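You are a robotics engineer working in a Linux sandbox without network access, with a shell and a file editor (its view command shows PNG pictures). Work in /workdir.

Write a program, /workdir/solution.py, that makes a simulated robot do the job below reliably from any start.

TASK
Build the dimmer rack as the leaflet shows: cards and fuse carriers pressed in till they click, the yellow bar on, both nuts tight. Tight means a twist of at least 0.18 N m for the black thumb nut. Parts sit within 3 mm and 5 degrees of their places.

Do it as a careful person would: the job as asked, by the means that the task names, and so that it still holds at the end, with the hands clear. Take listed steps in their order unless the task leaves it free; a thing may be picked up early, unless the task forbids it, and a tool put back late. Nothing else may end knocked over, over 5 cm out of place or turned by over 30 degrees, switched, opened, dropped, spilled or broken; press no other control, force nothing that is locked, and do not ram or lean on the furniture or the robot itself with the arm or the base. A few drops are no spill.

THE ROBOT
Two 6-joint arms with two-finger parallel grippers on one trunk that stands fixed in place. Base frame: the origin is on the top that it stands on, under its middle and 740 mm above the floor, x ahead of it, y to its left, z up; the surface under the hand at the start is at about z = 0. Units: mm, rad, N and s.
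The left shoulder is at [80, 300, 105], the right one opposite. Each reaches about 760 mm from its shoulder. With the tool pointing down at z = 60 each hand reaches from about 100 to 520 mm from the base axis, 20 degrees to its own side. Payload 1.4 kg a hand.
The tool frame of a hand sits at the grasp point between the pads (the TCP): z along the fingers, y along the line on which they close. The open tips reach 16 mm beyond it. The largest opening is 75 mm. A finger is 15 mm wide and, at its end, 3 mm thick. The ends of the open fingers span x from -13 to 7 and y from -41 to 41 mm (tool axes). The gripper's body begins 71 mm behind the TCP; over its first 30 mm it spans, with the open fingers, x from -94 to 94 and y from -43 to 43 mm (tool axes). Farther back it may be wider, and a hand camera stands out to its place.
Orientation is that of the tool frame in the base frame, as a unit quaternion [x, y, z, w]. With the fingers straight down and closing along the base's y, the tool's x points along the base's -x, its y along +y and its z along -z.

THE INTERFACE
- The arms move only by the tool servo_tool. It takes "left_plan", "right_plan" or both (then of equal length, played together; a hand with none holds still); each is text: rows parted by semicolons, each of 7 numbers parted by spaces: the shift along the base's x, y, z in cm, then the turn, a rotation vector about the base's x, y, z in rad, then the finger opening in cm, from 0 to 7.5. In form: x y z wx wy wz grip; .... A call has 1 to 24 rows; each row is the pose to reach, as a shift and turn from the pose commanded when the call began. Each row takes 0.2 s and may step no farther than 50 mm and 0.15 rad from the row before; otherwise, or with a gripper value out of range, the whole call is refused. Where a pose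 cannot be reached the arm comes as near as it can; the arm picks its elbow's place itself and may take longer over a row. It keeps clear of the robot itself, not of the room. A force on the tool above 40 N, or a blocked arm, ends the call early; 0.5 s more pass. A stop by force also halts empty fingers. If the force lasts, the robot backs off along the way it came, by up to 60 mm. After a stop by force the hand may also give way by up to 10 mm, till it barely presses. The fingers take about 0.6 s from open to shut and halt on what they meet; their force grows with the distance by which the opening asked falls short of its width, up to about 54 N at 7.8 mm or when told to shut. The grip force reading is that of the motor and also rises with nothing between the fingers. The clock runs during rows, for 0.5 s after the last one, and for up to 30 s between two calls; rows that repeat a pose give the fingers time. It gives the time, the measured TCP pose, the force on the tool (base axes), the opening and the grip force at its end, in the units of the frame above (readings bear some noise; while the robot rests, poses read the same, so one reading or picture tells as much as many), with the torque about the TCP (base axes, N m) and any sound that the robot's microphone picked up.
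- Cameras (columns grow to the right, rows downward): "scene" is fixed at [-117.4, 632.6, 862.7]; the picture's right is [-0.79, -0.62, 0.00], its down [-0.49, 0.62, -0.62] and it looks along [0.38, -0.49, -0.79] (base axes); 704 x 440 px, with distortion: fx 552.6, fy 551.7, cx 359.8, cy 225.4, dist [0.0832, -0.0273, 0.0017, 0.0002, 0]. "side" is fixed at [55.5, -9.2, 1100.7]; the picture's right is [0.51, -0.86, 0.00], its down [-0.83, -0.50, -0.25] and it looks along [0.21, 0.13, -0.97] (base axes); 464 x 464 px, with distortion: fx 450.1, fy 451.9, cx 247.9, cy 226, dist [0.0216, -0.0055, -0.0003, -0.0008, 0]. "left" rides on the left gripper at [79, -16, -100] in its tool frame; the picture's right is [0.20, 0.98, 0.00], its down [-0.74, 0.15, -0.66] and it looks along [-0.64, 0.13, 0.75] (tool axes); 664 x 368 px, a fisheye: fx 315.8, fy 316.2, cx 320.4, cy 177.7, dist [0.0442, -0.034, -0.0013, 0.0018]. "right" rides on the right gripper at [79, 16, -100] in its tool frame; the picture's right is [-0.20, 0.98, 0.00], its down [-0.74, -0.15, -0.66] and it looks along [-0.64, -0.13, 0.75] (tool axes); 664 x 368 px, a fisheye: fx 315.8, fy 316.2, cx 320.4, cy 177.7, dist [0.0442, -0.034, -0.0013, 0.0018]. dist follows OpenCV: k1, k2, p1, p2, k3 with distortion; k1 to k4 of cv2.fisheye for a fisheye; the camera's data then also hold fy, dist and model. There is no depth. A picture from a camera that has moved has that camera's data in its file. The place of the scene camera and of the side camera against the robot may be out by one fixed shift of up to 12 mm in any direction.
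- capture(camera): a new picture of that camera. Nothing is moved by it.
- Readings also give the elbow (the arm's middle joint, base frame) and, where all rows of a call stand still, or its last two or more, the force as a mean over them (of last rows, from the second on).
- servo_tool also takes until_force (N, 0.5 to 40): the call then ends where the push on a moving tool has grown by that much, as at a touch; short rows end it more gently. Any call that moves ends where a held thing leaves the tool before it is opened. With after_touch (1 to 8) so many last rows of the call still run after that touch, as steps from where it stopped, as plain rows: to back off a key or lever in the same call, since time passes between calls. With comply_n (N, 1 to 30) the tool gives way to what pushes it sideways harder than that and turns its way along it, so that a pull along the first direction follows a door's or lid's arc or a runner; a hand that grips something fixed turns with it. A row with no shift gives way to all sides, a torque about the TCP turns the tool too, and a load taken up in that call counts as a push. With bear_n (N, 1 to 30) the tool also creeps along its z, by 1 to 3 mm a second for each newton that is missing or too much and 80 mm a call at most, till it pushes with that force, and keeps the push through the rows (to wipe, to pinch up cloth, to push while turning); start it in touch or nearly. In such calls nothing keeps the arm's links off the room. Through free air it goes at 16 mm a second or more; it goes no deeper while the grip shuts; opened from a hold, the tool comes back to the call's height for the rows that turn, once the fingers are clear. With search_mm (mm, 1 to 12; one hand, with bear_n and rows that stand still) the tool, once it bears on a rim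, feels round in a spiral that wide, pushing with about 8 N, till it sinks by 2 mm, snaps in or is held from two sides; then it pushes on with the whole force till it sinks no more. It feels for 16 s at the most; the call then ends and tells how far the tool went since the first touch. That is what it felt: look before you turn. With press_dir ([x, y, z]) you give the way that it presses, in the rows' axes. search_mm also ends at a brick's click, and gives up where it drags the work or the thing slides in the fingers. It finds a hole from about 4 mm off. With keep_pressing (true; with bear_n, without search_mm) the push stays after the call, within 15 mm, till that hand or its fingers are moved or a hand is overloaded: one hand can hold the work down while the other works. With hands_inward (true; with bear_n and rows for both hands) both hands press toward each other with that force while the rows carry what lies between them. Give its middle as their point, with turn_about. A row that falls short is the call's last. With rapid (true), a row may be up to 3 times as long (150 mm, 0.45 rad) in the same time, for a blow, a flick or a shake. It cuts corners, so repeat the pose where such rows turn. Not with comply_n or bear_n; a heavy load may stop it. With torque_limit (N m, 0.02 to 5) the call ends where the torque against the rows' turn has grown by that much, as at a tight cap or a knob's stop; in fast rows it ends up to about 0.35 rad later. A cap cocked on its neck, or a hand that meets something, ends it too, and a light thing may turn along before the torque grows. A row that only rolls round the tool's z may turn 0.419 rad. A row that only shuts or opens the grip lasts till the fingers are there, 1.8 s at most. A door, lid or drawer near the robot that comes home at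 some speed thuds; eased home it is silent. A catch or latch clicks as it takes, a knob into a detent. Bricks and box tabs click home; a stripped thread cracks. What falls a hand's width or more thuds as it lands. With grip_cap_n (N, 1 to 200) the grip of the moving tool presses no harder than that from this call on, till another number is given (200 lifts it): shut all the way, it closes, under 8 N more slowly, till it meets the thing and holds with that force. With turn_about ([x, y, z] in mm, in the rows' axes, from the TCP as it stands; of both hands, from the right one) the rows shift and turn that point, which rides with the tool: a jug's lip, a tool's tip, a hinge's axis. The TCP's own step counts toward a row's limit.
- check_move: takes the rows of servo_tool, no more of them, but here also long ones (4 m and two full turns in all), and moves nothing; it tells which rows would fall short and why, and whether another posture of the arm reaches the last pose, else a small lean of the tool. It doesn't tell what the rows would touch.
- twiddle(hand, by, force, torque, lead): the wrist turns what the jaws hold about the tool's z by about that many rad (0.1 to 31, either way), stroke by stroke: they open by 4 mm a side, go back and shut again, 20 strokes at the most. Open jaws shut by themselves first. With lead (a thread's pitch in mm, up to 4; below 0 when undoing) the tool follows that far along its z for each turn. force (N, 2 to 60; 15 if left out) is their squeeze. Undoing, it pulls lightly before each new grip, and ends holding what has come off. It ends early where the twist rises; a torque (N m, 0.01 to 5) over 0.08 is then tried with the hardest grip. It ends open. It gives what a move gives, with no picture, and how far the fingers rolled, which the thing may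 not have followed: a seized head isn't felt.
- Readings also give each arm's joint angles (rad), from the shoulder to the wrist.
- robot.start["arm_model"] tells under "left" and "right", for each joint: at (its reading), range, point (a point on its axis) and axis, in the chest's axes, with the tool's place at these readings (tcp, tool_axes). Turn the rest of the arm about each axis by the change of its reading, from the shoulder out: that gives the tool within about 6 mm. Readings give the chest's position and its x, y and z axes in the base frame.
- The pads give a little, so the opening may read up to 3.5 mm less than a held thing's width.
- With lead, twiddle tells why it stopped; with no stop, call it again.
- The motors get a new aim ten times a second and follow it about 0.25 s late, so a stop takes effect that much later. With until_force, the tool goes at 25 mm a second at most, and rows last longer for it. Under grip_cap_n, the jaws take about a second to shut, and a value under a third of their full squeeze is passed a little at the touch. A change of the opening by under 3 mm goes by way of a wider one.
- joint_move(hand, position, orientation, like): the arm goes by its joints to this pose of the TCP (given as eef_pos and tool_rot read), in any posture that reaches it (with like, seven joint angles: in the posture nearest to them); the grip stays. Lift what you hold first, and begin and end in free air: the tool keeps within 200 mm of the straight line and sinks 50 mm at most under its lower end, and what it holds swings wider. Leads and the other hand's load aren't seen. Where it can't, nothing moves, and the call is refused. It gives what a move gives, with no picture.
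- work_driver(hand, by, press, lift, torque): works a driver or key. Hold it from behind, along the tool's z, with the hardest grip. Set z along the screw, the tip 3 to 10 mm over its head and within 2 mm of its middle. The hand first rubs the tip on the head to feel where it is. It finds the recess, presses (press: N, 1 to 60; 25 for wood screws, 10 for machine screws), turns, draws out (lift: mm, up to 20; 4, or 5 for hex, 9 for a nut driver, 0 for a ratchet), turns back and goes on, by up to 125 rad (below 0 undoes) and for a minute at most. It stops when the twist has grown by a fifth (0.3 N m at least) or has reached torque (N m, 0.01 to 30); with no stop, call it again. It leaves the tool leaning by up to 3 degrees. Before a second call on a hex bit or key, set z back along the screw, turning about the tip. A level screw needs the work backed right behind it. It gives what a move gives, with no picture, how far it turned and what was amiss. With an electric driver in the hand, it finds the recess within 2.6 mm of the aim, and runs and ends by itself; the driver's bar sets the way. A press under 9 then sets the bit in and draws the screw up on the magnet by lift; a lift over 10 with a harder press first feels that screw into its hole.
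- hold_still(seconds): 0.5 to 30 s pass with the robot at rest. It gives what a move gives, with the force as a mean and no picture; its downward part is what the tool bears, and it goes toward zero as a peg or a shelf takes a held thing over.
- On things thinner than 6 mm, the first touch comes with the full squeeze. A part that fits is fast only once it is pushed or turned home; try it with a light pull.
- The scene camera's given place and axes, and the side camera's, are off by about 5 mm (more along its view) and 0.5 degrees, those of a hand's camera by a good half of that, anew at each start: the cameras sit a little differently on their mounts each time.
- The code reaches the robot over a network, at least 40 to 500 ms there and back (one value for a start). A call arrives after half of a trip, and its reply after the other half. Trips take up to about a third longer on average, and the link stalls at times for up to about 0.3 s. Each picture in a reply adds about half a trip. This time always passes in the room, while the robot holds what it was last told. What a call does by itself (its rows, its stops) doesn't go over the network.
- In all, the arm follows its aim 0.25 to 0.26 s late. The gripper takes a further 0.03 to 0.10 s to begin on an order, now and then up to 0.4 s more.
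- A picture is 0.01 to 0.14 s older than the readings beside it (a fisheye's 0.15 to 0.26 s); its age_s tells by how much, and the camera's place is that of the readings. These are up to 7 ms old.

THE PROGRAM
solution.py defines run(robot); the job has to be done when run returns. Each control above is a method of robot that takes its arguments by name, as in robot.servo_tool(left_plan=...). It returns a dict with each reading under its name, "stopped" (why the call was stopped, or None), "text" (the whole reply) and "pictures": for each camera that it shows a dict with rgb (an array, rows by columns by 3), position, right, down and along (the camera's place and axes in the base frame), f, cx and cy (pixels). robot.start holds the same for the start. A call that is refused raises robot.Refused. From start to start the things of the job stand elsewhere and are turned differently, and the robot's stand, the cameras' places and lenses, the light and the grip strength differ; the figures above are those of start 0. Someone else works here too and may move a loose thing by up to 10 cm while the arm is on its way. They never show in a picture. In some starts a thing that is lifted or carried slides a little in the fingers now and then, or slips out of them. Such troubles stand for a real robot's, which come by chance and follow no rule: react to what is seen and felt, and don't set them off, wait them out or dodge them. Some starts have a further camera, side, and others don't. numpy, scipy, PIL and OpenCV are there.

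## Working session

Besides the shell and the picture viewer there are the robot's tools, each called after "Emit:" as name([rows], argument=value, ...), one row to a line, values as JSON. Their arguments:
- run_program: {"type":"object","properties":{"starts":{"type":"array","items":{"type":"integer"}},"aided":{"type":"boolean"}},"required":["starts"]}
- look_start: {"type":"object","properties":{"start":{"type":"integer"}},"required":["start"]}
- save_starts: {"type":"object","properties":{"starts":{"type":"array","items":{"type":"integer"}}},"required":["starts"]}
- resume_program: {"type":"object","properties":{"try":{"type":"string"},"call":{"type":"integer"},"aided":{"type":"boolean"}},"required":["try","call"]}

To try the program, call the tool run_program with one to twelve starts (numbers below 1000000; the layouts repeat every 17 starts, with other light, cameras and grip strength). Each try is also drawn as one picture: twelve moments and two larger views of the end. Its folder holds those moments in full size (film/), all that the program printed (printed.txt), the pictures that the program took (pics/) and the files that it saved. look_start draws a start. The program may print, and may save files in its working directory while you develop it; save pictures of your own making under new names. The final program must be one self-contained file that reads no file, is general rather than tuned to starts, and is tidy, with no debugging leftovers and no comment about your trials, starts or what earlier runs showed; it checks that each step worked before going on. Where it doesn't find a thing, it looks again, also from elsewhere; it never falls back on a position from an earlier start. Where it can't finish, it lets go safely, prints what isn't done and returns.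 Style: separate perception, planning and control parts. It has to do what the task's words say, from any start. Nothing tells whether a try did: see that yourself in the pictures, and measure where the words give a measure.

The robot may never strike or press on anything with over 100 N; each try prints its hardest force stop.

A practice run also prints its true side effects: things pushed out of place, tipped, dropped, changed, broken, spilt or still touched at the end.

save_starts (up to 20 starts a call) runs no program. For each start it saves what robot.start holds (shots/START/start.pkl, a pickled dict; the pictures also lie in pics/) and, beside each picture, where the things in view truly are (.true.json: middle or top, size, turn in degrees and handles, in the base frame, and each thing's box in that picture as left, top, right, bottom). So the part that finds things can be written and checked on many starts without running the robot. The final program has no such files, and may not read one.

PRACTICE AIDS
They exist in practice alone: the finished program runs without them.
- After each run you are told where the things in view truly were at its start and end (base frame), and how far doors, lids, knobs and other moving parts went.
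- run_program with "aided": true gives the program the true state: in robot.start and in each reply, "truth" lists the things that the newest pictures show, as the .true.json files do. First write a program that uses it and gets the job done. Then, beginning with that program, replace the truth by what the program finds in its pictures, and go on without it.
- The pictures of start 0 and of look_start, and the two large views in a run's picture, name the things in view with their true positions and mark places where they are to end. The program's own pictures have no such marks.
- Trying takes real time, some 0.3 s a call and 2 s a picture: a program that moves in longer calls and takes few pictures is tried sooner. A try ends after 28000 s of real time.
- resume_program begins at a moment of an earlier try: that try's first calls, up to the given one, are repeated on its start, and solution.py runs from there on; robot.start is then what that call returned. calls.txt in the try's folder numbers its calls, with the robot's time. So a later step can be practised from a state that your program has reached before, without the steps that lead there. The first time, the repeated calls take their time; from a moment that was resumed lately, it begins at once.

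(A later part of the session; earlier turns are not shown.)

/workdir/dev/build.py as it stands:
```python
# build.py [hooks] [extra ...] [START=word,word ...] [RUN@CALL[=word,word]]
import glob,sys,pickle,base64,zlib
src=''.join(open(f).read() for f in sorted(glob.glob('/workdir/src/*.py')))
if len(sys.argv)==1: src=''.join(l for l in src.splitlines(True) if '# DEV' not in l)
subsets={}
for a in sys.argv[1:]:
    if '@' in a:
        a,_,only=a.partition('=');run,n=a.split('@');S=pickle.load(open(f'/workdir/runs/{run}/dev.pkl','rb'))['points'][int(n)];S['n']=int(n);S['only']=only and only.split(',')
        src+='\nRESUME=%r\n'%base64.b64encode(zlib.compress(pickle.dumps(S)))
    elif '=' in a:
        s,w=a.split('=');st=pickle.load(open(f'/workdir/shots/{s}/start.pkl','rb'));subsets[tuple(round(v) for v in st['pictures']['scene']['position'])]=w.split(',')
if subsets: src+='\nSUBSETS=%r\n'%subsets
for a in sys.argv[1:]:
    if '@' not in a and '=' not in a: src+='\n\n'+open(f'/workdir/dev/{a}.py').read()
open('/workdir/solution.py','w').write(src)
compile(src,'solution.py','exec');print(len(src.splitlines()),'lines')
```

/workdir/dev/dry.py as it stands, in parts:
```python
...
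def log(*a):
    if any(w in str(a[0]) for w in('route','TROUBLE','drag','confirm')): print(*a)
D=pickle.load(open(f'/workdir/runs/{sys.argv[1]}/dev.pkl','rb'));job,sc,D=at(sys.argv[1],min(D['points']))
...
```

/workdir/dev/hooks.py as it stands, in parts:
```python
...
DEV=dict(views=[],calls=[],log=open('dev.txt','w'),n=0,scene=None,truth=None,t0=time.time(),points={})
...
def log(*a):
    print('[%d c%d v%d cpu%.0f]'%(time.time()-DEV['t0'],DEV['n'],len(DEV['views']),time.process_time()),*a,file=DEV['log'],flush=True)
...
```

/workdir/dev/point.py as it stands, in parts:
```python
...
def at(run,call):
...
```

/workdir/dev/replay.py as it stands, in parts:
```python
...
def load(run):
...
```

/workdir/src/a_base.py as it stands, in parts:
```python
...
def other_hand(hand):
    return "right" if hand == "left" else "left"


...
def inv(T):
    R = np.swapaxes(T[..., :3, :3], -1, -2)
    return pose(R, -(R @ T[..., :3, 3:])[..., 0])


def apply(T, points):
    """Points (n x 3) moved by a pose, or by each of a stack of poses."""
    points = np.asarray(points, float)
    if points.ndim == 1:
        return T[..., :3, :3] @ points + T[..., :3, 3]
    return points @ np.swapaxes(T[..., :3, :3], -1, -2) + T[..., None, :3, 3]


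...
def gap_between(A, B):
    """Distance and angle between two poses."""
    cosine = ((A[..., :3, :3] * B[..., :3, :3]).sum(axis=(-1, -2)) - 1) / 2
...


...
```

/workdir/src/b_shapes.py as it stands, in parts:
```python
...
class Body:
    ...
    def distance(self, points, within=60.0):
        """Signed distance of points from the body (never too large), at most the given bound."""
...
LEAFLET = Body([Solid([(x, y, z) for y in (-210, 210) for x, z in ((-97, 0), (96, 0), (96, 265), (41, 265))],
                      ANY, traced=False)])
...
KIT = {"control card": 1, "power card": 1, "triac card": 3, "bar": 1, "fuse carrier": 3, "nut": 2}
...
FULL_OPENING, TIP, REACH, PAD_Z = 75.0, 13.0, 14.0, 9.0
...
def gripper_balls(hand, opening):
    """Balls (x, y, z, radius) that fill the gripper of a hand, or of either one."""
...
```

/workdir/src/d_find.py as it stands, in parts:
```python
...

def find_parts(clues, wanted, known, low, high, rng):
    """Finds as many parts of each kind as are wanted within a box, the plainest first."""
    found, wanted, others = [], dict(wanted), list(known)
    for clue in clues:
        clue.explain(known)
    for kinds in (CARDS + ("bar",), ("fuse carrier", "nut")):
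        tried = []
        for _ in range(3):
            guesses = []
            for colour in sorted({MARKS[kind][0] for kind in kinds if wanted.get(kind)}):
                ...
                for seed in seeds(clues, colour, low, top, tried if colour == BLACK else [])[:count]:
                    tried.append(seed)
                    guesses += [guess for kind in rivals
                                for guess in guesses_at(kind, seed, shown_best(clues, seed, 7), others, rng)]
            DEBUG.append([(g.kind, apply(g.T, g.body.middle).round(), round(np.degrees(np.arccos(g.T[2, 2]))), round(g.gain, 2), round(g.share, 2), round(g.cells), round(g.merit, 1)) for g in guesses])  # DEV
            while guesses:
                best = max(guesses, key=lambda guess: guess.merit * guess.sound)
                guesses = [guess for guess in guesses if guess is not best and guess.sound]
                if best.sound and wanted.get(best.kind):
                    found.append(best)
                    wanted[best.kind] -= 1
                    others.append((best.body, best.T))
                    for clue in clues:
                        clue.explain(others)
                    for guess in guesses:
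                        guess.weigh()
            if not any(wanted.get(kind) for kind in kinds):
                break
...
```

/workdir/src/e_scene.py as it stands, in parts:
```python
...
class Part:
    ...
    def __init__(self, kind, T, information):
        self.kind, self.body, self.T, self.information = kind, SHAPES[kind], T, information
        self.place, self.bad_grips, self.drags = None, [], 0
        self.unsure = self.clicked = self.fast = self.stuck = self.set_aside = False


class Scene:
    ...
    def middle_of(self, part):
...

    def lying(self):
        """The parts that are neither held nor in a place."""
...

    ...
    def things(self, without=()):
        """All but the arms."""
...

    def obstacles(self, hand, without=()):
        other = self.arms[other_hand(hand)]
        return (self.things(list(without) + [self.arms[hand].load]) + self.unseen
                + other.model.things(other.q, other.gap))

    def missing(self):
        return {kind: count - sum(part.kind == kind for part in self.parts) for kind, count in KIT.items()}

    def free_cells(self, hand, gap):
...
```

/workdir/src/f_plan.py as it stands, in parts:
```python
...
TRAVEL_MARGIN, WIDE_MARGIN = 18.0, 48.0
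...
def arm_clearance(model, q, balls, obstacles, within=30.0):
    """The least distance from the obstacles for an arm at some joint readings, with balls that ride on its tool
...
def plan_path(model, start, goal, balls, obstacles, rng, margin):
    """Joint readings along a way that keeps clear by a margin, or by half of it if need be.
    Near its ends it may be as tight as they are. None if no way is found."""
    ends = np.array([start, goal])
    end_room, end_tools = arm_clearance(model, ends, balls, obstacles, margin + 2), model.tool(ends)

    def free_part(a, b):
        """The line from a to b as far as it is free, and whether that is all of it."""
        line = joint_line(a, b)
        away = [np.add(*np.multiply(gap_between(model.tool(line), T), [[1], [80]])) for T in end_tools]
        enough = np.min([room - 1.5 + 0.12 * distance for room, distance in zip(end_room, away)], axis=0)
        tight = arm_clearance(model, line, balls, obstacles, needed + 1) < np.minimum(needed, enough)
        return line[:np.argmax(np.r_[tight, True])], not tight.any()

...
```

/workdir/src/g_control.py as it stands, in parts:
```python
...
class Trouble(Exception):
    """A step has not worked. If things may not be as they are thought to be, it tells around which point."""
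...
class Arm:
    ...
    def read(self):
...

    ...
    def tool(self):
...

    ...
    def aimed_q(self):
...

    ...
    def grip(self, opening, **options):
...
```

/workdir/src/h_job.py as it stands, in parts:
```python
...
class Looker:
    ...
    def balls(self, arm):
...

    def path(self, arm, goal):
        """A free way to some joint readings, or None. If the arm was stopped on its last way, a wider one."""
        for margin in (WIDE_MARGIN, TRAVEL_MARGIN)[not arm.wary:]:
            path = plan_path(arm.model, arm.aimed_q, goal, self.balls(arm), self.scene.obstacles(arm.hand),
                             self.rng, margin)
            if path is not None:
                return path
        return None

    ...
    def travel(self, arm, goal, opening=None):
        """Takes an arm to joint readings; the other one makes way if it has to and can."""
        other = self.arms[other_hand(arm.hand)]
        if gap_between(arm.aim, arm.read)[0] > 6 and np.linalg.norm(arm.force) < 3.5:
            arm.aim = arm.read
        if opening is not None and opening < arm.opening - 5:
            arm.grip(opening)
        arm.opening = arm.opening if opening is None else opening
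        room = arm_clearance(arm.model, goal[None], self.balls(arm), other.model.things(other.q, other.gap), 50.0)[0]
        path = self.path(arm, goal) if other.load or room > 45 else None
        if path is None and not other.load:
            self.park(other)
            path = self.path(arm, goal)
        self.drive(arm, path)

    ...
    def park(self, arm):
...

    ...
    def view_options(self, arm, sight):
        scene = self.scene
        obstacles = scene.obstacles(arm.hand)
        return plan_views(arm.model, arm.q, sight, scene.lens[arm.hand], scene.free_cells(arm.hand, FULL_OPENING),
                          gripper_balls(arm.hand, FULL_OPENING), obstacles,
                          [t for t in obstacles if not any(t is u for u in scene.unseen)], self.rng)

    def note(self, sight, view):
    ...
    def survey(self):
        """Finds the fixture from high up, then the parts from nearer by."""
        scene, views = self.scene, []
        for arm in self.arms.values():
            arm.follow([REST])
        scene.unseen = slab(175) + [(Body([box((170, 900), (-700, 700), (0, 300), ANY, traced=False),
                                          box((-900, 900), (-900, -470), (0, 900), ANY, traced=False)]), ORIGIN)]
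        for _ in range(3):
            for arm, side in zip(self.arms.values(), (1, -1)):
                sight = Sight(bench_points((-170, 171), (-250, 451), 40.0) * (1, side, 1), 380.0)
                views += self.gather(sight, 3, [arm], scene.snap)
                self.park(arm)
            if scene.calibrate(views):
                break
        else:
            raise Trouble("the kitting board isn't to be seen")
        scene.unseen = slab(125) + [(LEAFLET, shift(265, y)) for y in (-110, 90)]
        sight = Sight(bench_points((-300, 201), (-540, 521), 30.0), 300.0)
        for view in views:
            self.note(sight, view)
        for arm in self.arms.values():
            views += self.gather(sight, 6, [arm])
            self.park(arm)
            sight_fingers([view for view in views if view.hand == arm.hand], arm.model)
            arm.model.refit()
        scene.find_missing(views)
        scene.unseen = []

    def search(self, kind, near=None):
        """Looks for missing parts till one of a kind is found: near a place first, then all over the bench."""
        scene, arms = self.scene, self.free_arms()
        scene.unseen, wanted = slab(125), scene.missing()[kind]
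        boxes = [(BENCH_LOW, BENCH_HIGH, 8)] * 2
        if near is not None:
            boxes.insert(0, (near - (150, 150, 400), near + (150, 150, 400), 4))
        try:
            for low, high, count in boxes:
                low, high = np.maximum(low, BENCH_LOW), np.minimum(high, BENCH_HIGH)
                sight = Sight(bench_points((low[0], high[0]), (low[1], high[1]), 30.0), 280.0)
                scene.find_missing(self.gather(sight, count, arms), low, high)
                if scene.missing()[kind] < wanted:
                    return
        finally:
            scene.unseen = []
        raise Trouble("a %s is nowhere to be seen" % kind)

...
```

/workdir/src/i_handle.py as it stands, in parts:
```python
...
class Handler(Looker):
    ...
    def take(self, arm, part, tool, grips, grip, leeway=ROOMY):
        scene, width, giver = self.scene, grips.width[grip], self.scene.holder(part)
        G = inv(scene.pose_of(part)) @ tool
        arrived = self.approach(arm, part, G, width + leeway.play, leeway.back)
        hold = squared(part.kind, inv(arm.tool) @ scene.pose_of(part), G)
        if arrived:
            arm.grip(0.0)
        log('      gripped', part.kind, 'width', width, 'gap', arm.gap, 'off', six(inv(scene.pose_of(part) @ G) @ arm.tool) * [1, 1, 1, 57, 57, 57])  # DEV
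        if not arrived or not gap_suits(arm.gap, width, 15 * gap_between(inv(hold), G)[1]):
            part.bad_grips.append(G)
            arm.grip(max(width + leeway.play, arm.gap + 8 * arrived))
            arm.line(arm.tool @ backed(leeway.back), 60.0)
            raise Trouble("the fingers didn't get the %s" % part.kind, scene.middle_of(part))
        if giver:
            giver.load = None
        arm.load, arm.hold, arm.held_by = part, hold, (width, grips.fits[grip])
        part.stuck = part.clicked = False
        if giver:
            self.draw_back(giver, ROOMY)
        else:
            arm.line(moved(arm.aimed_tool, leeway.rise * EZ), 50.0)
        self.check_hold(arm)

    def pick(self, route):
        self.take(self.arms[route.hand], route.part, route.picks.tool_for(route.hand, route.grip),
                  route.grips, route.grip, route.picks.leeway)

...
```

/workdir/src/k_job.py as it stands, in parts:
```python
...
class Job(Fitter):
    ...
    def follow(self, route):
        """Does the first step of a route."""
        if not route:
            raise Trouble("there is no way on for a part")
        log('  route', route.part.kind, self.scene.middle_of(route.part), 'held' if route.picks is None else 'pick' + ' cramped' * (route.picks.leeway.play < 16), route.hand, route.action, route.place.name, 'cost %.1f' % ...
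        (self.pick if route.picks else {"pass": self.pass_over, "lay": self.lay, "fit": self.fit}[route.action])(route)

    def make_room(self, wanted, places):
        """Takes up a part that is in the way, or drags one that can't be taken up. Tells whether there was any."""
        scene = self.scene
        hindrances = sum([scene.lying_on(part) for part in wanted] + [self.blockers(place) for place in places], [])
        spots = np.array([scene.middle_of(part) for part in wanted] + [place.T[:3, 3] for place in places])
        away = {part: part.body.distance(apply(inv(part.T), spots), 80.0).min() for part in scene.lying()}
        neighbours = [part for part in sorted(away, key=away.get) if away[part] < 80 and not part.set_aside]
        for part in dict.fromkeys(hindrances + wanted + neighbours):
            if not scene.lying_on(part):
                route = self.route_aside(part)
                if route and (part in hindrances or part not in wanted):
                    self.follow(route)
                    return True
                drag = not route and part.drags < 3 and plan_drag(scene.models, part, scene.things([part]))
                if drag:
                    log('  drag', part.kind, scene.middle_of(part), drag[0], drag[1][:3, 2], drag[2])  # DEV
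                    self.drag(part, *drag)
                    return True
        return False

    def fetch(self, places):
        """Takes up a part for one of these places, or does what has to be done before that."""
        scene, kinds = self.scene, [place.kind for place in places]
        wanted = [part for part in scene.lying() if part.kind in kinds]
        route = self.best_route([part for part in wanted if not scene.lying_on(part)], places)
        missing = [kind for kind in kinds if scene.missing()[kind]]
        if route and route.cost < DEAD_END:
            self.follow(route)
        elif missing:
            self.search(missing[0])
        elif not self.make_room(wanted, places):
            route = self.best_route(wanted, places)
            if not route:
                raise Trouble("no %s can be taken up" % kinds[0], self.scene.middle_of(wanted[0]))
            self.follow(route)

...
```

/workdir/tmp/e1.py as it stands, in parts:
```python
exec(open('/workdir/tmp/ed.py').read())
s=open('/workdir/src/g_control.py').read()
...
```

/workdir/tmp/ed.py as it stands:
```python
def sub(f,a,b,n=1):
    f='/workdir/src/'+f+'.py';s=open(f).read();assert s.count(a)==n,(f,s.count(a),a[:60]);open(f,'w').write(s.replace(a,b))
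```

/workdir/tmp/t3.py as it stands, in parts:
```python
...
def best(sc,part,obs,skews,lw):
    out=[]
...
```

```bash
cd /workdir && sed -n 1,16p src/e_scene.py | cut -c1-130; sed -n 41,58p src/e_scene.py; grep -n "^def ball_clearance" -A16 src/f_plan.py | cut -d- -f2- | cut -c1-130; grep -n "    def distance" -A14 src/b_shapes.py | cut -d- -f2- | cut -c1-130; grep -n "    def grip" -A10 src/g_control.py | cut -d- -f2- | cut -c1-130; grep -n "def approach" -A18 src/i_handle.py | grep -v "# DEV"| cut -d- -f2- | cut -c1-130; grep -n "travel(\|travel_to(" src/*.py | cut -c1-150; grep -n "def checkpoint" -A12 dev/hooks.py | cut -c1-220
```

```text
# =====================================================================================
# Perception, part 4: the scene as it is believed to be, and looking at it
# =====================================================================================

BOARD_GUESS = (360.0, 0.0, 0.0)
BENCH_LOW, BENCH_HIGH = np.array([-340.0, -570.0, 6.0]), np.array([215.0, 560.0, 130.0])


def hold_information(hold, slide, twist):
    """How firmly a held part's pose is known, if it may have slid and twisted so much between the pads."""
    to_tool = shift(z=-PAD_Z) @ hold
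    lever = np.array([six(to_tool @ small(1e-3 * row) @ inv(to_tool)) for row in np.eye(6)]).T / 1e-3
    return lever.T @ np.diag(np.array([slide, 0.7, slide, 0.02, twist, 0.02]) ** -2.0) @ lever

    def pose_of(self, part):
        arm = self.holder(part)
        return arm.tool @ arm.hold if arm else part.T

    def middle_of(self, part):
        return apply(self.pose_of(part), part.body.middle)

    def lying(self):
        """The parts that are neither held nor in a place."""
        return [part for part in self.parts if not part.place and not self.holder(part)]

    def loose(self, without=()):
        """The leaflet and the parts, as bodies with poses."""
        return self.leaflet + [(part.body, self.pose_of(part)) for part in self.parts if part not in without]

    def things(self, without=()):
        """All but the arms."""
        return FLOOR + [(STAND, self.models["left"].base)] + self.loose(without)
15:def ball_clearance(centres, radii, obstacles, within):
    """The least distance of each row of balls from the obstacles, at most the given bound."""
    best = np.full(len(centres), within, np.float32)
    for group in (radii < 6, radii >= 6):
        if group.any() and len(centres):
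            points, size = np.float32(centres[:, group]), np.float32(radii[group])
            reach = within + size.max()
            low, high = points.min(axis=1) - reach, points.max(axis=1) + reach
            for body, T in obstacles:
                middle = apply(T, body.middle)
                near = np.flatnonzero(np.linalg.norm(middle - np.clip(middle, low, high), axis=1) < body.radius)
                if len(near):
                    local = (points[near] - np.float32(T[:3, 3])) @ np.float32(T[:3, :3])
                    best[near] = np.minimum(best[near], (body.distance(local, reach) - size).min(axis=1))
    return best


79:    def distance(self, points, within=60.0):
        """Signed distance of points from the body (never too large), at most the given bound."""
        flat = np.asarray(points, np.float32).reshape(-1, 3)
        best = np.full(len(flat), within, np.float32)
        if len(flat):
            x, y, z = np.ascontiguousarray(flat.T)
            low, high = self.low - within, self.high + within
            for k in np.where(((low < flat.max(axis=0)) & (high > flat.min(axis=0))).all(axis=1))[0]:
                near = np.flatnonzero((z < high[k, 2]) & (y > low[k, 1]) & (y < high[k, 1])
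                                      & (x > low[k, 0]) & (x < high[k, 0]) & (z > low[k, 2]))
                planes = self.planes[self.first[k]:self.first[k + 1]]
                outside = planes[:, :3] @ flat[near].T + planes[:, 3:]
                if len(planes) == 6:
                    depth = np.linalg.norm(np.maximum(outside, 0), axis=0) + np.minimum(outside.max(axis=0), 0)
                else:
153:    def grip(self, opening, **options):
        self.opening = float(np.clip(opening, 0, FULL_OPENING))
        return self.send([self.aimed_q] * 2, **options)
58:    def approach(self, arm, part, G, opening, back):
        """Brings the open fingers round a part that lies about or that the other hand holds.
        Tells whether they have got there."""
        try:
            self.travel_to(arm, self.scene.pose_of(part) @ G @ backed(back), opening)
        except Trouble:
            part.bad_grips.append(G)
            raise
        self.recheck(arm, part)
        tool = self.scene.pose_of(part) @ G
        arm.line(tool @ backed(REACH + 6), 80.0, until_force=12)
        arm.settle(tool @ backed(REACH + 6), 1.5)
        if arm.line(tool, 25.0, until_force=12):
            return False
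        arm.settle(tool, 1.0)
        return gap_between(arm.tool, tool)[0] < 5

    def take(self, arm, part, tool, grips, grip, leeway=ROOMY):
        scene, width, giver = self.scene, grips.width[grip], self.scene.holder(part)
src/h_job.py:47:    def travel(self, arm, goal, opening=None):
src/h_job.py:62:    def travel_to(self, arm, tool, opening=None):
src/h_job.py:63:        self.travel(arm, arm.model.joints(tool)[0], opening)
src/h_job.py:91:                    self.travel(self.arms[hand], q, FULL_OPENING)
src/i_handle.py:62:            self.travel_to(arm, self.scene.pose_of(part) @ G @ backed(back), opening)
src/i_handle.py:124:        self.travel_to(arm, tool)
src/i_handle.py:151:        self.travel_to(arm, moved(tool, TOUCH_RISE * EZ), 0.0)
src/j_fit.py:198:        self.travel_to(arm, moved(tools[middle], (height + place.leeway.back) * EZ), NUT_WIDTH + FINGER_PLAY)
51:def checkpoint(job,place):
52-    DEV['points'][DEV['n']]=dict(state(job.scene),place=place.name);log('CHECKPOINT',place.name)
53-def dump():
54-    sc=DEV['scene']
55-    if sc is None: return
56-    pickle.dump(dict(state(sc),views=[dict(rgb=v.rgb,hand=v.hand,stances=v.stances,camera=v.camera,white=v.white,sighting=v.sighting,truth=v.truth,parts=v.parts,call=v.call) for v in DEV['views']],calls=DEV['calls'],p
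57-_run=run
58-def run(robot):
59-    spy=Spy(robot)
60-    if RESUME:
61-        S=pickle.loads(zlib.decompress(base64.b64decode(RESUME)));DEV['n']=S['n']
62-        spy.start['pictures']={h:dict(p,rgb=np.zeros((368,664,3))) for h,p in S['lens'].items()}
63-        def survey(self):
```

```bash
cd /workdir && python3 - <<'E'
exec(open('/workdir/tmp/ed.py').read())
sub('f_plan','''    Near its ends it may be as tight as they are. None if no way is found."""
    ends = np.array([start, goal])
    end_room, end_tools = arm_clearance(model, ends, balls, obstacles, margin + 2), model.tool(ends)
''','''    Near its ends it may be as tight as they are; what they graze is no excuse for grazing anything else.
    None if no way is found."""
    ends, groups = np.array([start, goal]), [[]]
    for thing in obstacles:
        if arm_clearance(model, ends, balls, [thing], 5.0).min() < 4:
            groups.append([thing])
        else:
            groups[0].append(thing)
    end_rooms, end_tools = [arm_clearance(model, ends, balls, group, margin + 2) for group in groups], model.tool(ends)
''')
sub('f_plan','''        away = [np.add(*np.multiply(gap_between(model.tool(line), T), [[1], [80]])) for T in end_tools]
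        enough = np.min([room - 1.5 + 0.12 * distance for room, distance in zip(end_room, away)], axis=0)
        tight = arm_clearance(model, line, balls, obstacles, needed + 1) < np.minimum(needed, enough)
''','''        away = np.array([np.add(*np.multiply(gap_between(model.tool(line), T), [[1], [80]])) for T in end_tools])
        tight = np.any([arm_clearance(model, line, balls, group, needed + 1)
                        < np.minimum(needed, (rooms[:, None] - 1.5 + 0.12 * away).min(axis=0))
                        for group, rooms in zip(groups, end_rooms)], axis=0)
''')
sub('e_scene','''    def obstacles(self, hand, without=()):
        other = self.arms[other_hand(hand)]
        return (self.things(list(without) + [self.arms[hand].load]) + self.unseen
                + other.model.things(other.q, other.gap))
''','''    def obstacles(self, hand):
        """All that an arm is known to be able to run into."""
        other = self.arms[other_hand(hand)]
        return self.things([self.arms[hand].load]) + other.model.things(other.q, other.gap)
''')
sub('h_job','''        for margin in (WIDE_MARGIN, TRAVEL_MARGIN)[not arm.wary:]:
            path = plan_path(arm.model, arm.aimed_q, goal, self.balls(arm), self.scene.obstacles(arm.hand),
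                             self.rng, margin)
''','''        obstacles = self.scene.obstacles(arm.hand) + self.scene.unseen
        for margin in (WIDE_MARGIN, TRAVEL_MARGIN)[not arm.wary:]:
            path = plan_path(arm.model, arm.aimed_q, goal, self.balls(arm), obstacles, self.rng, margin)
''')
sub('h_job','''                          gripper_balls(arm.hand, FULL_OPENING), obstacles,
                          [t for t in obstacles if not any(t is u for u in scene.unseen)], self.rng)
''','''                          gripper_balls(arm.hand, FULL_OPENING), obstacles + scene.unseen, obstacles, self.rng)
''')
sub('h_job','''    def travel(self, arm, goal, opening=None):
''','''    def set_opening(self, arm, opening):
        """Opens or shuts empty fingers before a way. If they have no room for that, the arm is drawn back first."""
        if abs(opening - arm.opening) > 5:
            gaps = np.linspace(max(opening, arm.opening), min(opening, arm.opening), 4)
            swept = np.concatenate([gripper_balls(arm.hand, round(gap)) for gap in gaps])
            if arm_clearance(arm.model, arm.aimed_q[None], swept, self.scene.obstacles(arm.hand))[0] < 5:
                log('      no room to open', arm.hand, arm.opening, opening)  # DEV
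                self.park(arm)
            arm.grip(opening)
        arm.opening = opening

    def travel(self, arm, goal, opening=None):
''')
sub('h_job','''        if opening is not None and opening < arm.opening - 5:
            arm.grip(opening)
        arm.opening = arm.opening if opening is None else opening
''','''        if opening is not None:
            self.set_opening(arm, opening)
''')
E
grep -n "\.obstacles(" src/*.py dev/*.py | cut -c1-150; ls tmp/*.py | tr '\n' ' ' | cut -c1-900; sed -n 1,50p dev/hooks.py | cut -c1-240 | grep -n "def state" -A8
```

```text
src/h_job.py:30:        obstacles = self.scene.obstacles(arm.hand) + self.scene.unseen
src/h_job.py:52:            if arm_clearance(arm.model, arm.aimed_q[None], swept, self.scene.obstacles(arm.hand))[0] < 5:
src/h_job.py:84:        obstacles = scene.obstacles(arm.hand)
tmp/barflip.py tmp/c.py tmp/c1.py tmp/c2.py tmp/col.py tmp/d1.py tmp/e1.py tmp/e2.py tmp/e3.py tmp/e4.py tmp/e5.py tmp/ed.py tmp/f3.py tmp/f4.py tmp/fing.py tmp/g.py tmp/g2.py tmp/g3.py tmp/g4.py tmp/k0.py tmp/k1.py tmp/k2.py tmp/l5.py tmp/m1.py tmp/mont.py tmp/mont2.py tmp/n1.py tmp/nf.py tmp/nf2.py tmp/nf3.py tmp/nf4.py tmp/p1.py tmp/p2.py tmp/p3.py tmp/q1.py tmp/rest.py tmp/rows.py tmp/s1.py tmp/s2.py tmp/s3.py tmp/s36.py tmp/s4.py tmp/s48.py tmp/s5.py tmp/s6.py tmp/s7.py tmp/t.py tmp/t1.py tmp/t2.py tmp/t3.py tmp/track.py tmp/v1.py tmp/v2.py tmp/v3.py tmp/v4.py tmp/v5.py tmp/w.py tmp/why.py tmp/z.py 
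39:def state(sc):
40-    return dict(models={h:dict(x=m.x,stand=m.stand,sightings=list(m.sightings),finger_sighting=m.finger_sighting) for h,m in sc.models.items()},leaflet=[T for _,T in sc.leaflet],white=dict(sc.white),
41-        parts=[{k:(v and v.name if k=='place' else v) for k,v in vars(p).items() if k!='body'} for p in sc.parts],lens=DEV['lens'],rng=sc.rng.bit_generator.state,
42-        arms={h:{k:(v and sc.parts.index(v) if k=='load' else list(v) if k=='offsets' else v) for k,v in vars(a).items() if k not in('robot','model','arms')} for h,a in sc.arms.items()})
43-def restore(sc,S):
44-    for h,m in sc.models.items():
45-        d=S['models'][h];m.stand=d['stand'];m.sightings=list(d['sightings']);m.finger_sighting=d['finger_sighting'];m.adopt(d['x'])
46-    sc.leaflet=[(LEAFLET,T) for T in S['leaflet']];sc.white=S['white'];sc.parts=[];sc.rng.bit_generator.state=S['rng']
47-    for d in S['parts']:
```

```bash
cd /workdir && python3 - <<'E'
exec(open('/workdir/tmp/ed.py').read())
sub('d_find','''def find_parts(clues, wanted, known, low, high, rng):
''','''def only_printed(guess, things):
    """Whether a guess is one of the pictures on the leaflet."""
    middle = apply(guess.T, guess.body.middle)
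    return any(body.distance(apply(inv(T), middle)) < 4 for body, T in things if body is LEAFLET)


def find_parts(clues, wanted, known, low, high, rng):
''')
sub('d_find','''                if best.sound and wanted.get(best.kind):
''','''                if best.sound and wanted.get(best.kind) and not only_printed(best, known):
''')
sub('e_scene','''        self.place, self.bad_grips, self.drags = None, [], 0
        self.unsure = self.clicked = self.fast = self.stuck = self.set_aside = False
''','''        self.place, self.bad_grips, self.drags, self.misses = None, [], 0, 0
        self.unsure = self.clicked = self.fast = self.stuck = self.set_aside = False

    @property
    def doubted(self):
        """Whether taking it up has failed so often that it may be something else."""
        return self.misses >= 4
''')
sub('e_scene','''        return {kind: count - sum(part.kind == kind for part in self.parts) for kind, count in KIT.items()}
''','''        kinds = [part.kind for part in self.parts if not part.doubted]
        return {kind: max(count - kinds.count(kind), 0) for kind, count in KIT.items()}
''')
sub('h_job','''        """Looks for missing parts till one of a kind is found: near a place first, then all over the bench."""
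''','''        """Looks for missing parts till one of a kind is found: near a place first, then all over the bench.
        If there is none, the doubted parts must be real."""
''')
sub('h_job','''            scene.unseen = []
        raise Trouble("a %s is nowhere to be seen" % kind)
''','''            scene.unseen = []
        for part in scene.parts:
            part.misses = 0
        raise Trouble("a %s is nowhere to be seen" % kind)
''')
sub('i_handle','''        part.stuck = part.clicked = False
''','''        part.stuck, part.clicked, part.misses = False, False, 0
''')
sub('i_handle','''    def pick(self, route):
''','''    def pick(self, route):
        route.part.misses += 1
''')
sub('k_job','''        neighbours = [part for part in sorted(away, key=away.get) if away[part] < 80 and not part.set_aside]
''','''        neighbours = [part for part in sorted(away, key=away.get)
                      if away[part] < 80 and not part.set_aside and not part.doubted]
''')
sub('k_job','''        wanted = [part for part in scene.lying() if part.kind in kinds]
''','''        wanted = [part for part in scene.lying() if part.kind in kinds and not part.doubted]
''')
sub('k_job','''            if not route:
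                raise Trouble("no %s can be taken up" % kinds[0], self.scene.middle_of(wanted[0]))
''','''            if not route:
                for part in wanted:
                    part.misses += 1
                raise Trouble("no %s can be taken up" % kinds[0], self.scene.middle_of(wanted[0]))
''')
E
python3 dev/build.py hooks && cat > tmp/leaf.py <<'E'
exec(open('/workdir/dev/point.py').read());import glob
for f in sorted(glob.glob('/workdir/runs/02[25]_*')):
    run=f.split('/')[-1];job,sc,D=at(run,min(pickle.load(open(f+'/dev.pkl','rb'))['points']))
    t=[x for c in D['calls'][:60] for x in (c[2].get('truth') or []) if x['name']=='leaflet']
    L=sc.leaflet[0][1];B=sc.models['left'].stand
    near=sorted((round(float(LEAFLET.distance(apply(inv(L),sc.middle_of(p)),200.))),p.kind) for p in sc.parts)[0]
    print(run[4:],(L[:2,3]-apply(B,np.array(t[0]['centre']))[:2]).round() if t else None,near)
E
python3 tmp/leaf.py 2>&1 | paste - - | cut -c1-150
```

```text
2751 lines
start34 [ 6. -6.] (85, 'nut')	start36 [ 6. 10.] (52, 'triac card')
start38 [  5. -12.] (89, 'fuse carrier')	start39 [1. 4.] (132, 'nut')
start40 [6. 6.] (64, 'power card')	start43 [19. -6.] (92, 'nut')
start45 [-3.  1.] (74, 'triac card')	start46 [ 3. -6.] (99, 'control card')
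start47 [1. 2.] (180, 'control card')	start48 [ 1. 17.] (59, 'triac card')
start49 [ -2. -11.] (100, 'nut')	start50 [-6.  8.] (145, 'triac card')
start1700 [ 17. -15.] (106, 'nut')	start1701 [-18. -11.] (100, 'power card')
start1703 [11.  2.] (108, 'nut')	start1705 [ 7. -1.] (138, 'nut')
start1706 [ 7. -3.] (63, 'power card')	start1707 [-2. -7.] (51, 'triac card')
start1708 [  1. -24.] (88, 'triac card')	start1710 [4. 6.] (-8, 'fuse carrier')
start1713 [6. 3.] (179, 'control card')	start1714 [16.  5.] (61, 'triac card')
start1715 [-2. 10.] (100, 'nut')	start1716 [6. 3.] (143, 'triac card')
```

```bash
cd /workdir && sed -i 's/apply(inv(T), middle)) < 4 for body/apply(inv(T), middle)) < 12 for body/' src/d_find.py && python3 dev/build.py hooks && sed -i "s/in('route','TROUBLE','drag','confirm')/in('route','TROUBLE','drag','confirm','no room')/" dev/dry.py && (ls runs | grep "^025_" | grep -v 1710 | xargs -P2 -I{} sh -c 'python3 dev/dry.py {} > tmp/dry_{}.txt 2>&1'); for f in tmp/dry_025_*; do echo $f room $(grep -c "no room" $f) $(grep TROUBLE $f | sort | uniq -c | cut -c1-70) $(tail -2 $f | cut -c1-60); done
```

```text
2751 lines
tmp/dry_025_start1700.txt room 0 The rack is built. 54.367815806
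tmp/dry_025_start1701.txt room 0 The rack is built. 42.043208637
tmp/dry_025_start1703.txt room 0 The rack is built. 44.185314435
tmp/dry_025_start1705.txt room 0 The rack is built. 52.985703264
tmp/dry_025_start1706.txt room 0 The rack is built. 51.513973464
tmp/dry_025_start1707.txt room 0 The rack is built. 57.255272329
tmp/dry_025_start1708.txt room 0 The rack is built. 68.099708702
tmp/dry_025_start1713.txt room 0 The rack is built. 59.69625402
tmp/dry_025_start1714.txt room 0 The rack is built. 41.754184484
tmp/dry_025_start1715.txt room 0 The rack is built. 64.521856969
tmp/dry_025_start1716.txt room 0 The rack is built. 59.182155227
```

```bash
cd /workdir && python3 dev/build.py hooks 025_start1710@410 && grep -n "^LIMIT\|^STOP\|^WORDS" solution.py | cut -c1-100; sed -n '409,411p' runs/025_start1710/calls.txt
```

```text
2753 lines
2691:LIMIT=globals().get('LIMIT',4500)
409 878.4 s capture
410 878.6 s capture
411 884.2 s servo_tool
```

Emit:
resume_program(try="025_start1710", call=410, aided=true)

```text
start 1710: the program ran to its end; ended at 1762 s after 359 calls; force stops 0; side effects: none; picture: runs/026_start1710/film.png
truly, at the start (base frame, mm): locking bar middle [258.0, 268.0, 23.0], turned -88.0 degrees; power card middle [210.0, 183.0, 19.0], turned 12.0 degrees; triac card middle [446.0, 421.0, 17.0], turned -127.0 degrees; control card middle [197.0, -286.0, 25.0], turned -1.0 degrees; triac card middle [192.0, -110.0, 20.0], turned 63.0 degrees; triac card middle [497.0, 113.0, 20.0], turned 7.0 degrees; fuse carrier middle [228.0, -407.0, 20.0], turned 110.0 degrees; fuse carrier middle [447.0, -172.0, 28.0], turned 128.0 degrees; black thumb nut middle [172.0, 17.0, 8.0], turned 145.0 degrees; black thumb nut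 middle [299.0, -228.0, 16.0], turned 110.0 degrees; dimmer rack case middle [325.0, 15.0, 66.0], turned -90.0 degrees; rack kitting board middle [375.0, 15.0, 22.0], turned -90.0 degrees; leaflet middle [644.0, 29.0, 133.0], turned -90.0 degrees; scrap tray middle [245.0, 695.0, 13.0], turned -92.0 degrees
truly, at the end (base frame, mm): locking bar middle [307.0, 15.0, 108.0], turned -90.0 degrees; power card middle [350.0, 75.0, 72.0], turned -90.0 degrees; triac card middle [350.0, -15.0, 72.0], turned -90.0 degrees; control card middle [350.0, 15.0, 72.0], turned -90.0 degrees; triac card middle [350.0, 45.0, 72.0], turned -90.0 degrees; triac card middle [350.0, -45.0, 72.0], turned -90.0 degrees; fuse carrier middle [263.0, 65.0, 50.0], turned -145.0 degrees; fuse carrier middle [262.0, -35.0, 50.0], turned 167.0 degrees; fuse carrier middle [262.0, 15.0, 50.0], turned -160.0 degrees; black thumb nut middle [307.0, 119.0, 121.0], turned 126.0 degrees; black thumb nut middle [306.0, -89.0, 121.0], turned 177.0 degrees
The rack is built.
calls 769 views 77 cpu 61 real 1986
```

```bash
cd /workdir; grep -n "TROUBLE\|route\|found\|no room" runs/026_start1710/dev.txt | cut -c1-130 | head -20; sed -n '590,646p' runs/025_start1705/dev.txt | grep -v "look \|centre\|servo_tool\|CHECK" | cut -c1-175
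```

```text
2:[772 c410 v0 cpu5] TROUBLE no fuse carrier can be taken up 
3:[772 c410 v0 cpu5]       no room to open right 22.0 75.0
14:[790 c418 v3 cpu8] TROUBLE no fuse carrier can be taken up 
23:[806 c424 v6 cpu11] TROUBLE no fuse carrier can be taken up 
32:[825 c430 v9 cpu15] TROUBLE no fuse carrier can be taken up 
62:[907 c457 v20 cpu25]    found fuse carrier [-186.2   -96.99    8.05] tilt 90 gain 1.94 share 0.85
64:[911 c457 v20 cpu29]   route fuse carrier [-186.2   -96.99    8.05] pick left pass fuse carrier 3 cost 5.3 w7@[ 1.  0. 12.] z[-
88:[939 c469 v22 cpu30]   route fuse carrier [-185.66  -96.88   40.77] held left pass fuse carrier 3 cost 3.1 w7@[-1.  1. 12.] z[ 
114:[984 c484 v25 cpu32]   route fuse carrier [-47.2  -91.22 217.75] held right fit fuse carrier 3 cost 0.3 w16@[ 1. -1. 33.] z[-0
147:[1060 c505 v31 cpu34]   route bar [-117.45  253.35   23.05] pick left fit the bar cost 1.2 w14@[0. 1. 9.] z[ 0.  -0.3 -0.9] x[
165:[1074 c514 v33 cpu35]   route bar [-119.24  253.01   58.92] held left fit the bar cost 0.7 w14@[-0.  1.  9.] z[ 0.  -0.3 -0.9]
202:[1139 c537 v41 cpu39]   route nut [-203.63    2.26    8.22] pick left fit nut 1 cost 0.9 w26@[-0.  0. 10.] z[-0.3  0.  -1. ] x
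207:[1145 c540 v42 cpu40] TROUBLE the nut isn't where it was 
227:[1191 c558 v49 cpu48]    found nut [-210.71  -62.46    7.37] tilt 2 gain 2.02 share 0.96
229:[1193 c558 v49 cpu50]   route nut [-210.71  -62.46    7.37] pick left fit nut 1 cost 1.0 w26@[-0.  0. 10.] z[-0.3  0.  -1. ] x
248:[1211 c568 v51 cpu51]   route nut [-210.18  -62.26   39.45] held left fit nut 1 cost 0.3 w26@[-1.  1. 10.] z[ 0.2 -0.1 -1. ] x
388:[1573 c656 v63 cpu54]   route nut [ -75.73 -243.57   15.57] pick right fit nut 2 cost 1.2 w26@[-0.  0. 10.] z[-0.3  0.  -1. ] 
406:[1590 c665 v65 cpu56]   route nut [ -76.33 -244.96   49.69] held right fit nut 2 cost 0.2 w26@[-0. -0. 11.] z[ 0.3  0.1 -1. ] 
[1504 c364 v108 cpu107]       again  fuse carrier gain 1.59 share 0.69 cells 316 by [  8.47   6.56   7.19   5.83 -27.54  26.1 ]
[1504 c364 v108 cpu107] TROUBLE the fuse carrier isn't where it was 
[1525 c370 v111 cpu108]       locate fuse carrier gain 1.76 share 0.65 cells 354 by [ 0.32 -0.34  0.07  0.69 -0.08  0.37]
[1529 c370 v111 cpu112]   route fuse carrier [ -33.86 -152.75   16.36] pick right pass fuse carrier 3 cost 5.8 w7@[ 1.  0. 12.] z[-1.   0.   0.3] x[ 0.3 -0.   1. ] w16@[ 0.  0
[1538 c373 v112 cpu112]       locate fuse carrier gain 1.65 share 0.60 cells 314 by [ 0.16  0.27 -0.11  0.02  0.55  0.16]
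[1539 c373 v112 cpu112]       again  fuse carrier gain 2.12 share 0.65 cells 262 by [ 61.05  13.61  61.88 -37.21 174.81   0.82]
[1539 c373 v112 cpu112] TROUBLE the fuse carrier isn't where it was 
[1562 c380 v115 cpu113]       locate fuse carrier gain 1.66 share 0.62 cells 322 by [-0.13  0.24  0.05  3.91 -0.02  0.02]
[1566 c380 v115 cpu116]   route fuse carrier [ -40.8  -131.98   17.06] pick right lay fuse carrier 3 cost 6.3 w16@[ 2.  0. 31.] z[-1.   0.  -0.1] x[ 0.1  0.  -1. ] False [-186
[1574 c383 v116 cpu117]       hidden fuse carrier
[1574 c383 v116 cpu117]       strays [('fuse carrier', np.float32(0.0), 0)]
[1576 c384 v116 cpu117]          settle [ 0.55 -0.16  4.07]
[1577 c385 v116 cpu117]          settle [ 0.56 -0.11  0.36]
[1579 c386 v116 cpu117]          settle [ 0.81 -1.26 -0.51]
[1580 c387 v116 cpu117]          settle [-0.2   0.27 -0.34]
[1582 c388 v116 cpu117]       gripped fuse carrier width 16.0 gap 14.4 off [ 0.04 -0.58  0.94  0.08 -0.22 -0.02]
[1589 c390 v117 cpu117]       hidden fuse carrier
[1594 c390 v117 cpu121]   route fuse carrier [ -41.88 -132.56   50.19] held right lay fuse carrier 3 cost 5.1 w16@[ 1.  1. 31.] z[-0.5 -0.9 -0.1] x[ 0.1  0.1 -1. ] False [-155
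[1615 c393 v118 cpu121]       locate fuse carrier gain 0.56 share 0.45 cells 294 by [ 0.2  -0.35  0.74  1.13 -0.82  0.05]
[1615 c393 v118 cpu121]       again  fuse carrier gain 1.82 share 0.65 cells 286 by [-30.7  -53.98  63.22 151.9  -86.62  -0.85]
[1615 c393 v118 cpu121] TROUBLE the fuse carrier has slid in the fingers 
[1616 c393 v118 cpu123]   route fuse carrier [-158.5  -426.87   55.3 ] held right lay fuse carrier 3 cost 5.0 w16@[-3.  4. 32.] z[ 0.5 -0.8  0.2] x[-0.1  0.2  1. ] False [ -58
```

```bash
cd /workdir && python3 dev/build.py hooks && rm -rf dev/old/src_027 && cp -r src dev/old/src_027 && cat > dev/sumrun.sh <<'E'
#!/bin/sh
# sumrun.sh RUN: troubles, stops and weak finds of each start
for d in /workdir/runs/$1_*; do s=${d##*start}
grep -n "TROUBLE\|no room\|drag \|passed its limit\|leant\|blocked" $d/dev.txt | sed 's/{.*_plan.*gap//; s/\[[0-9]* c\([0-9]*\) v[0-9]* cpu[0-9]*\] */c\1 /' | cut -c1-120 | head -${2:-10} | sed "s/^/$s /"
done
E
chmod +x dev/sumrun.sh
```

```text
2751 lines
```

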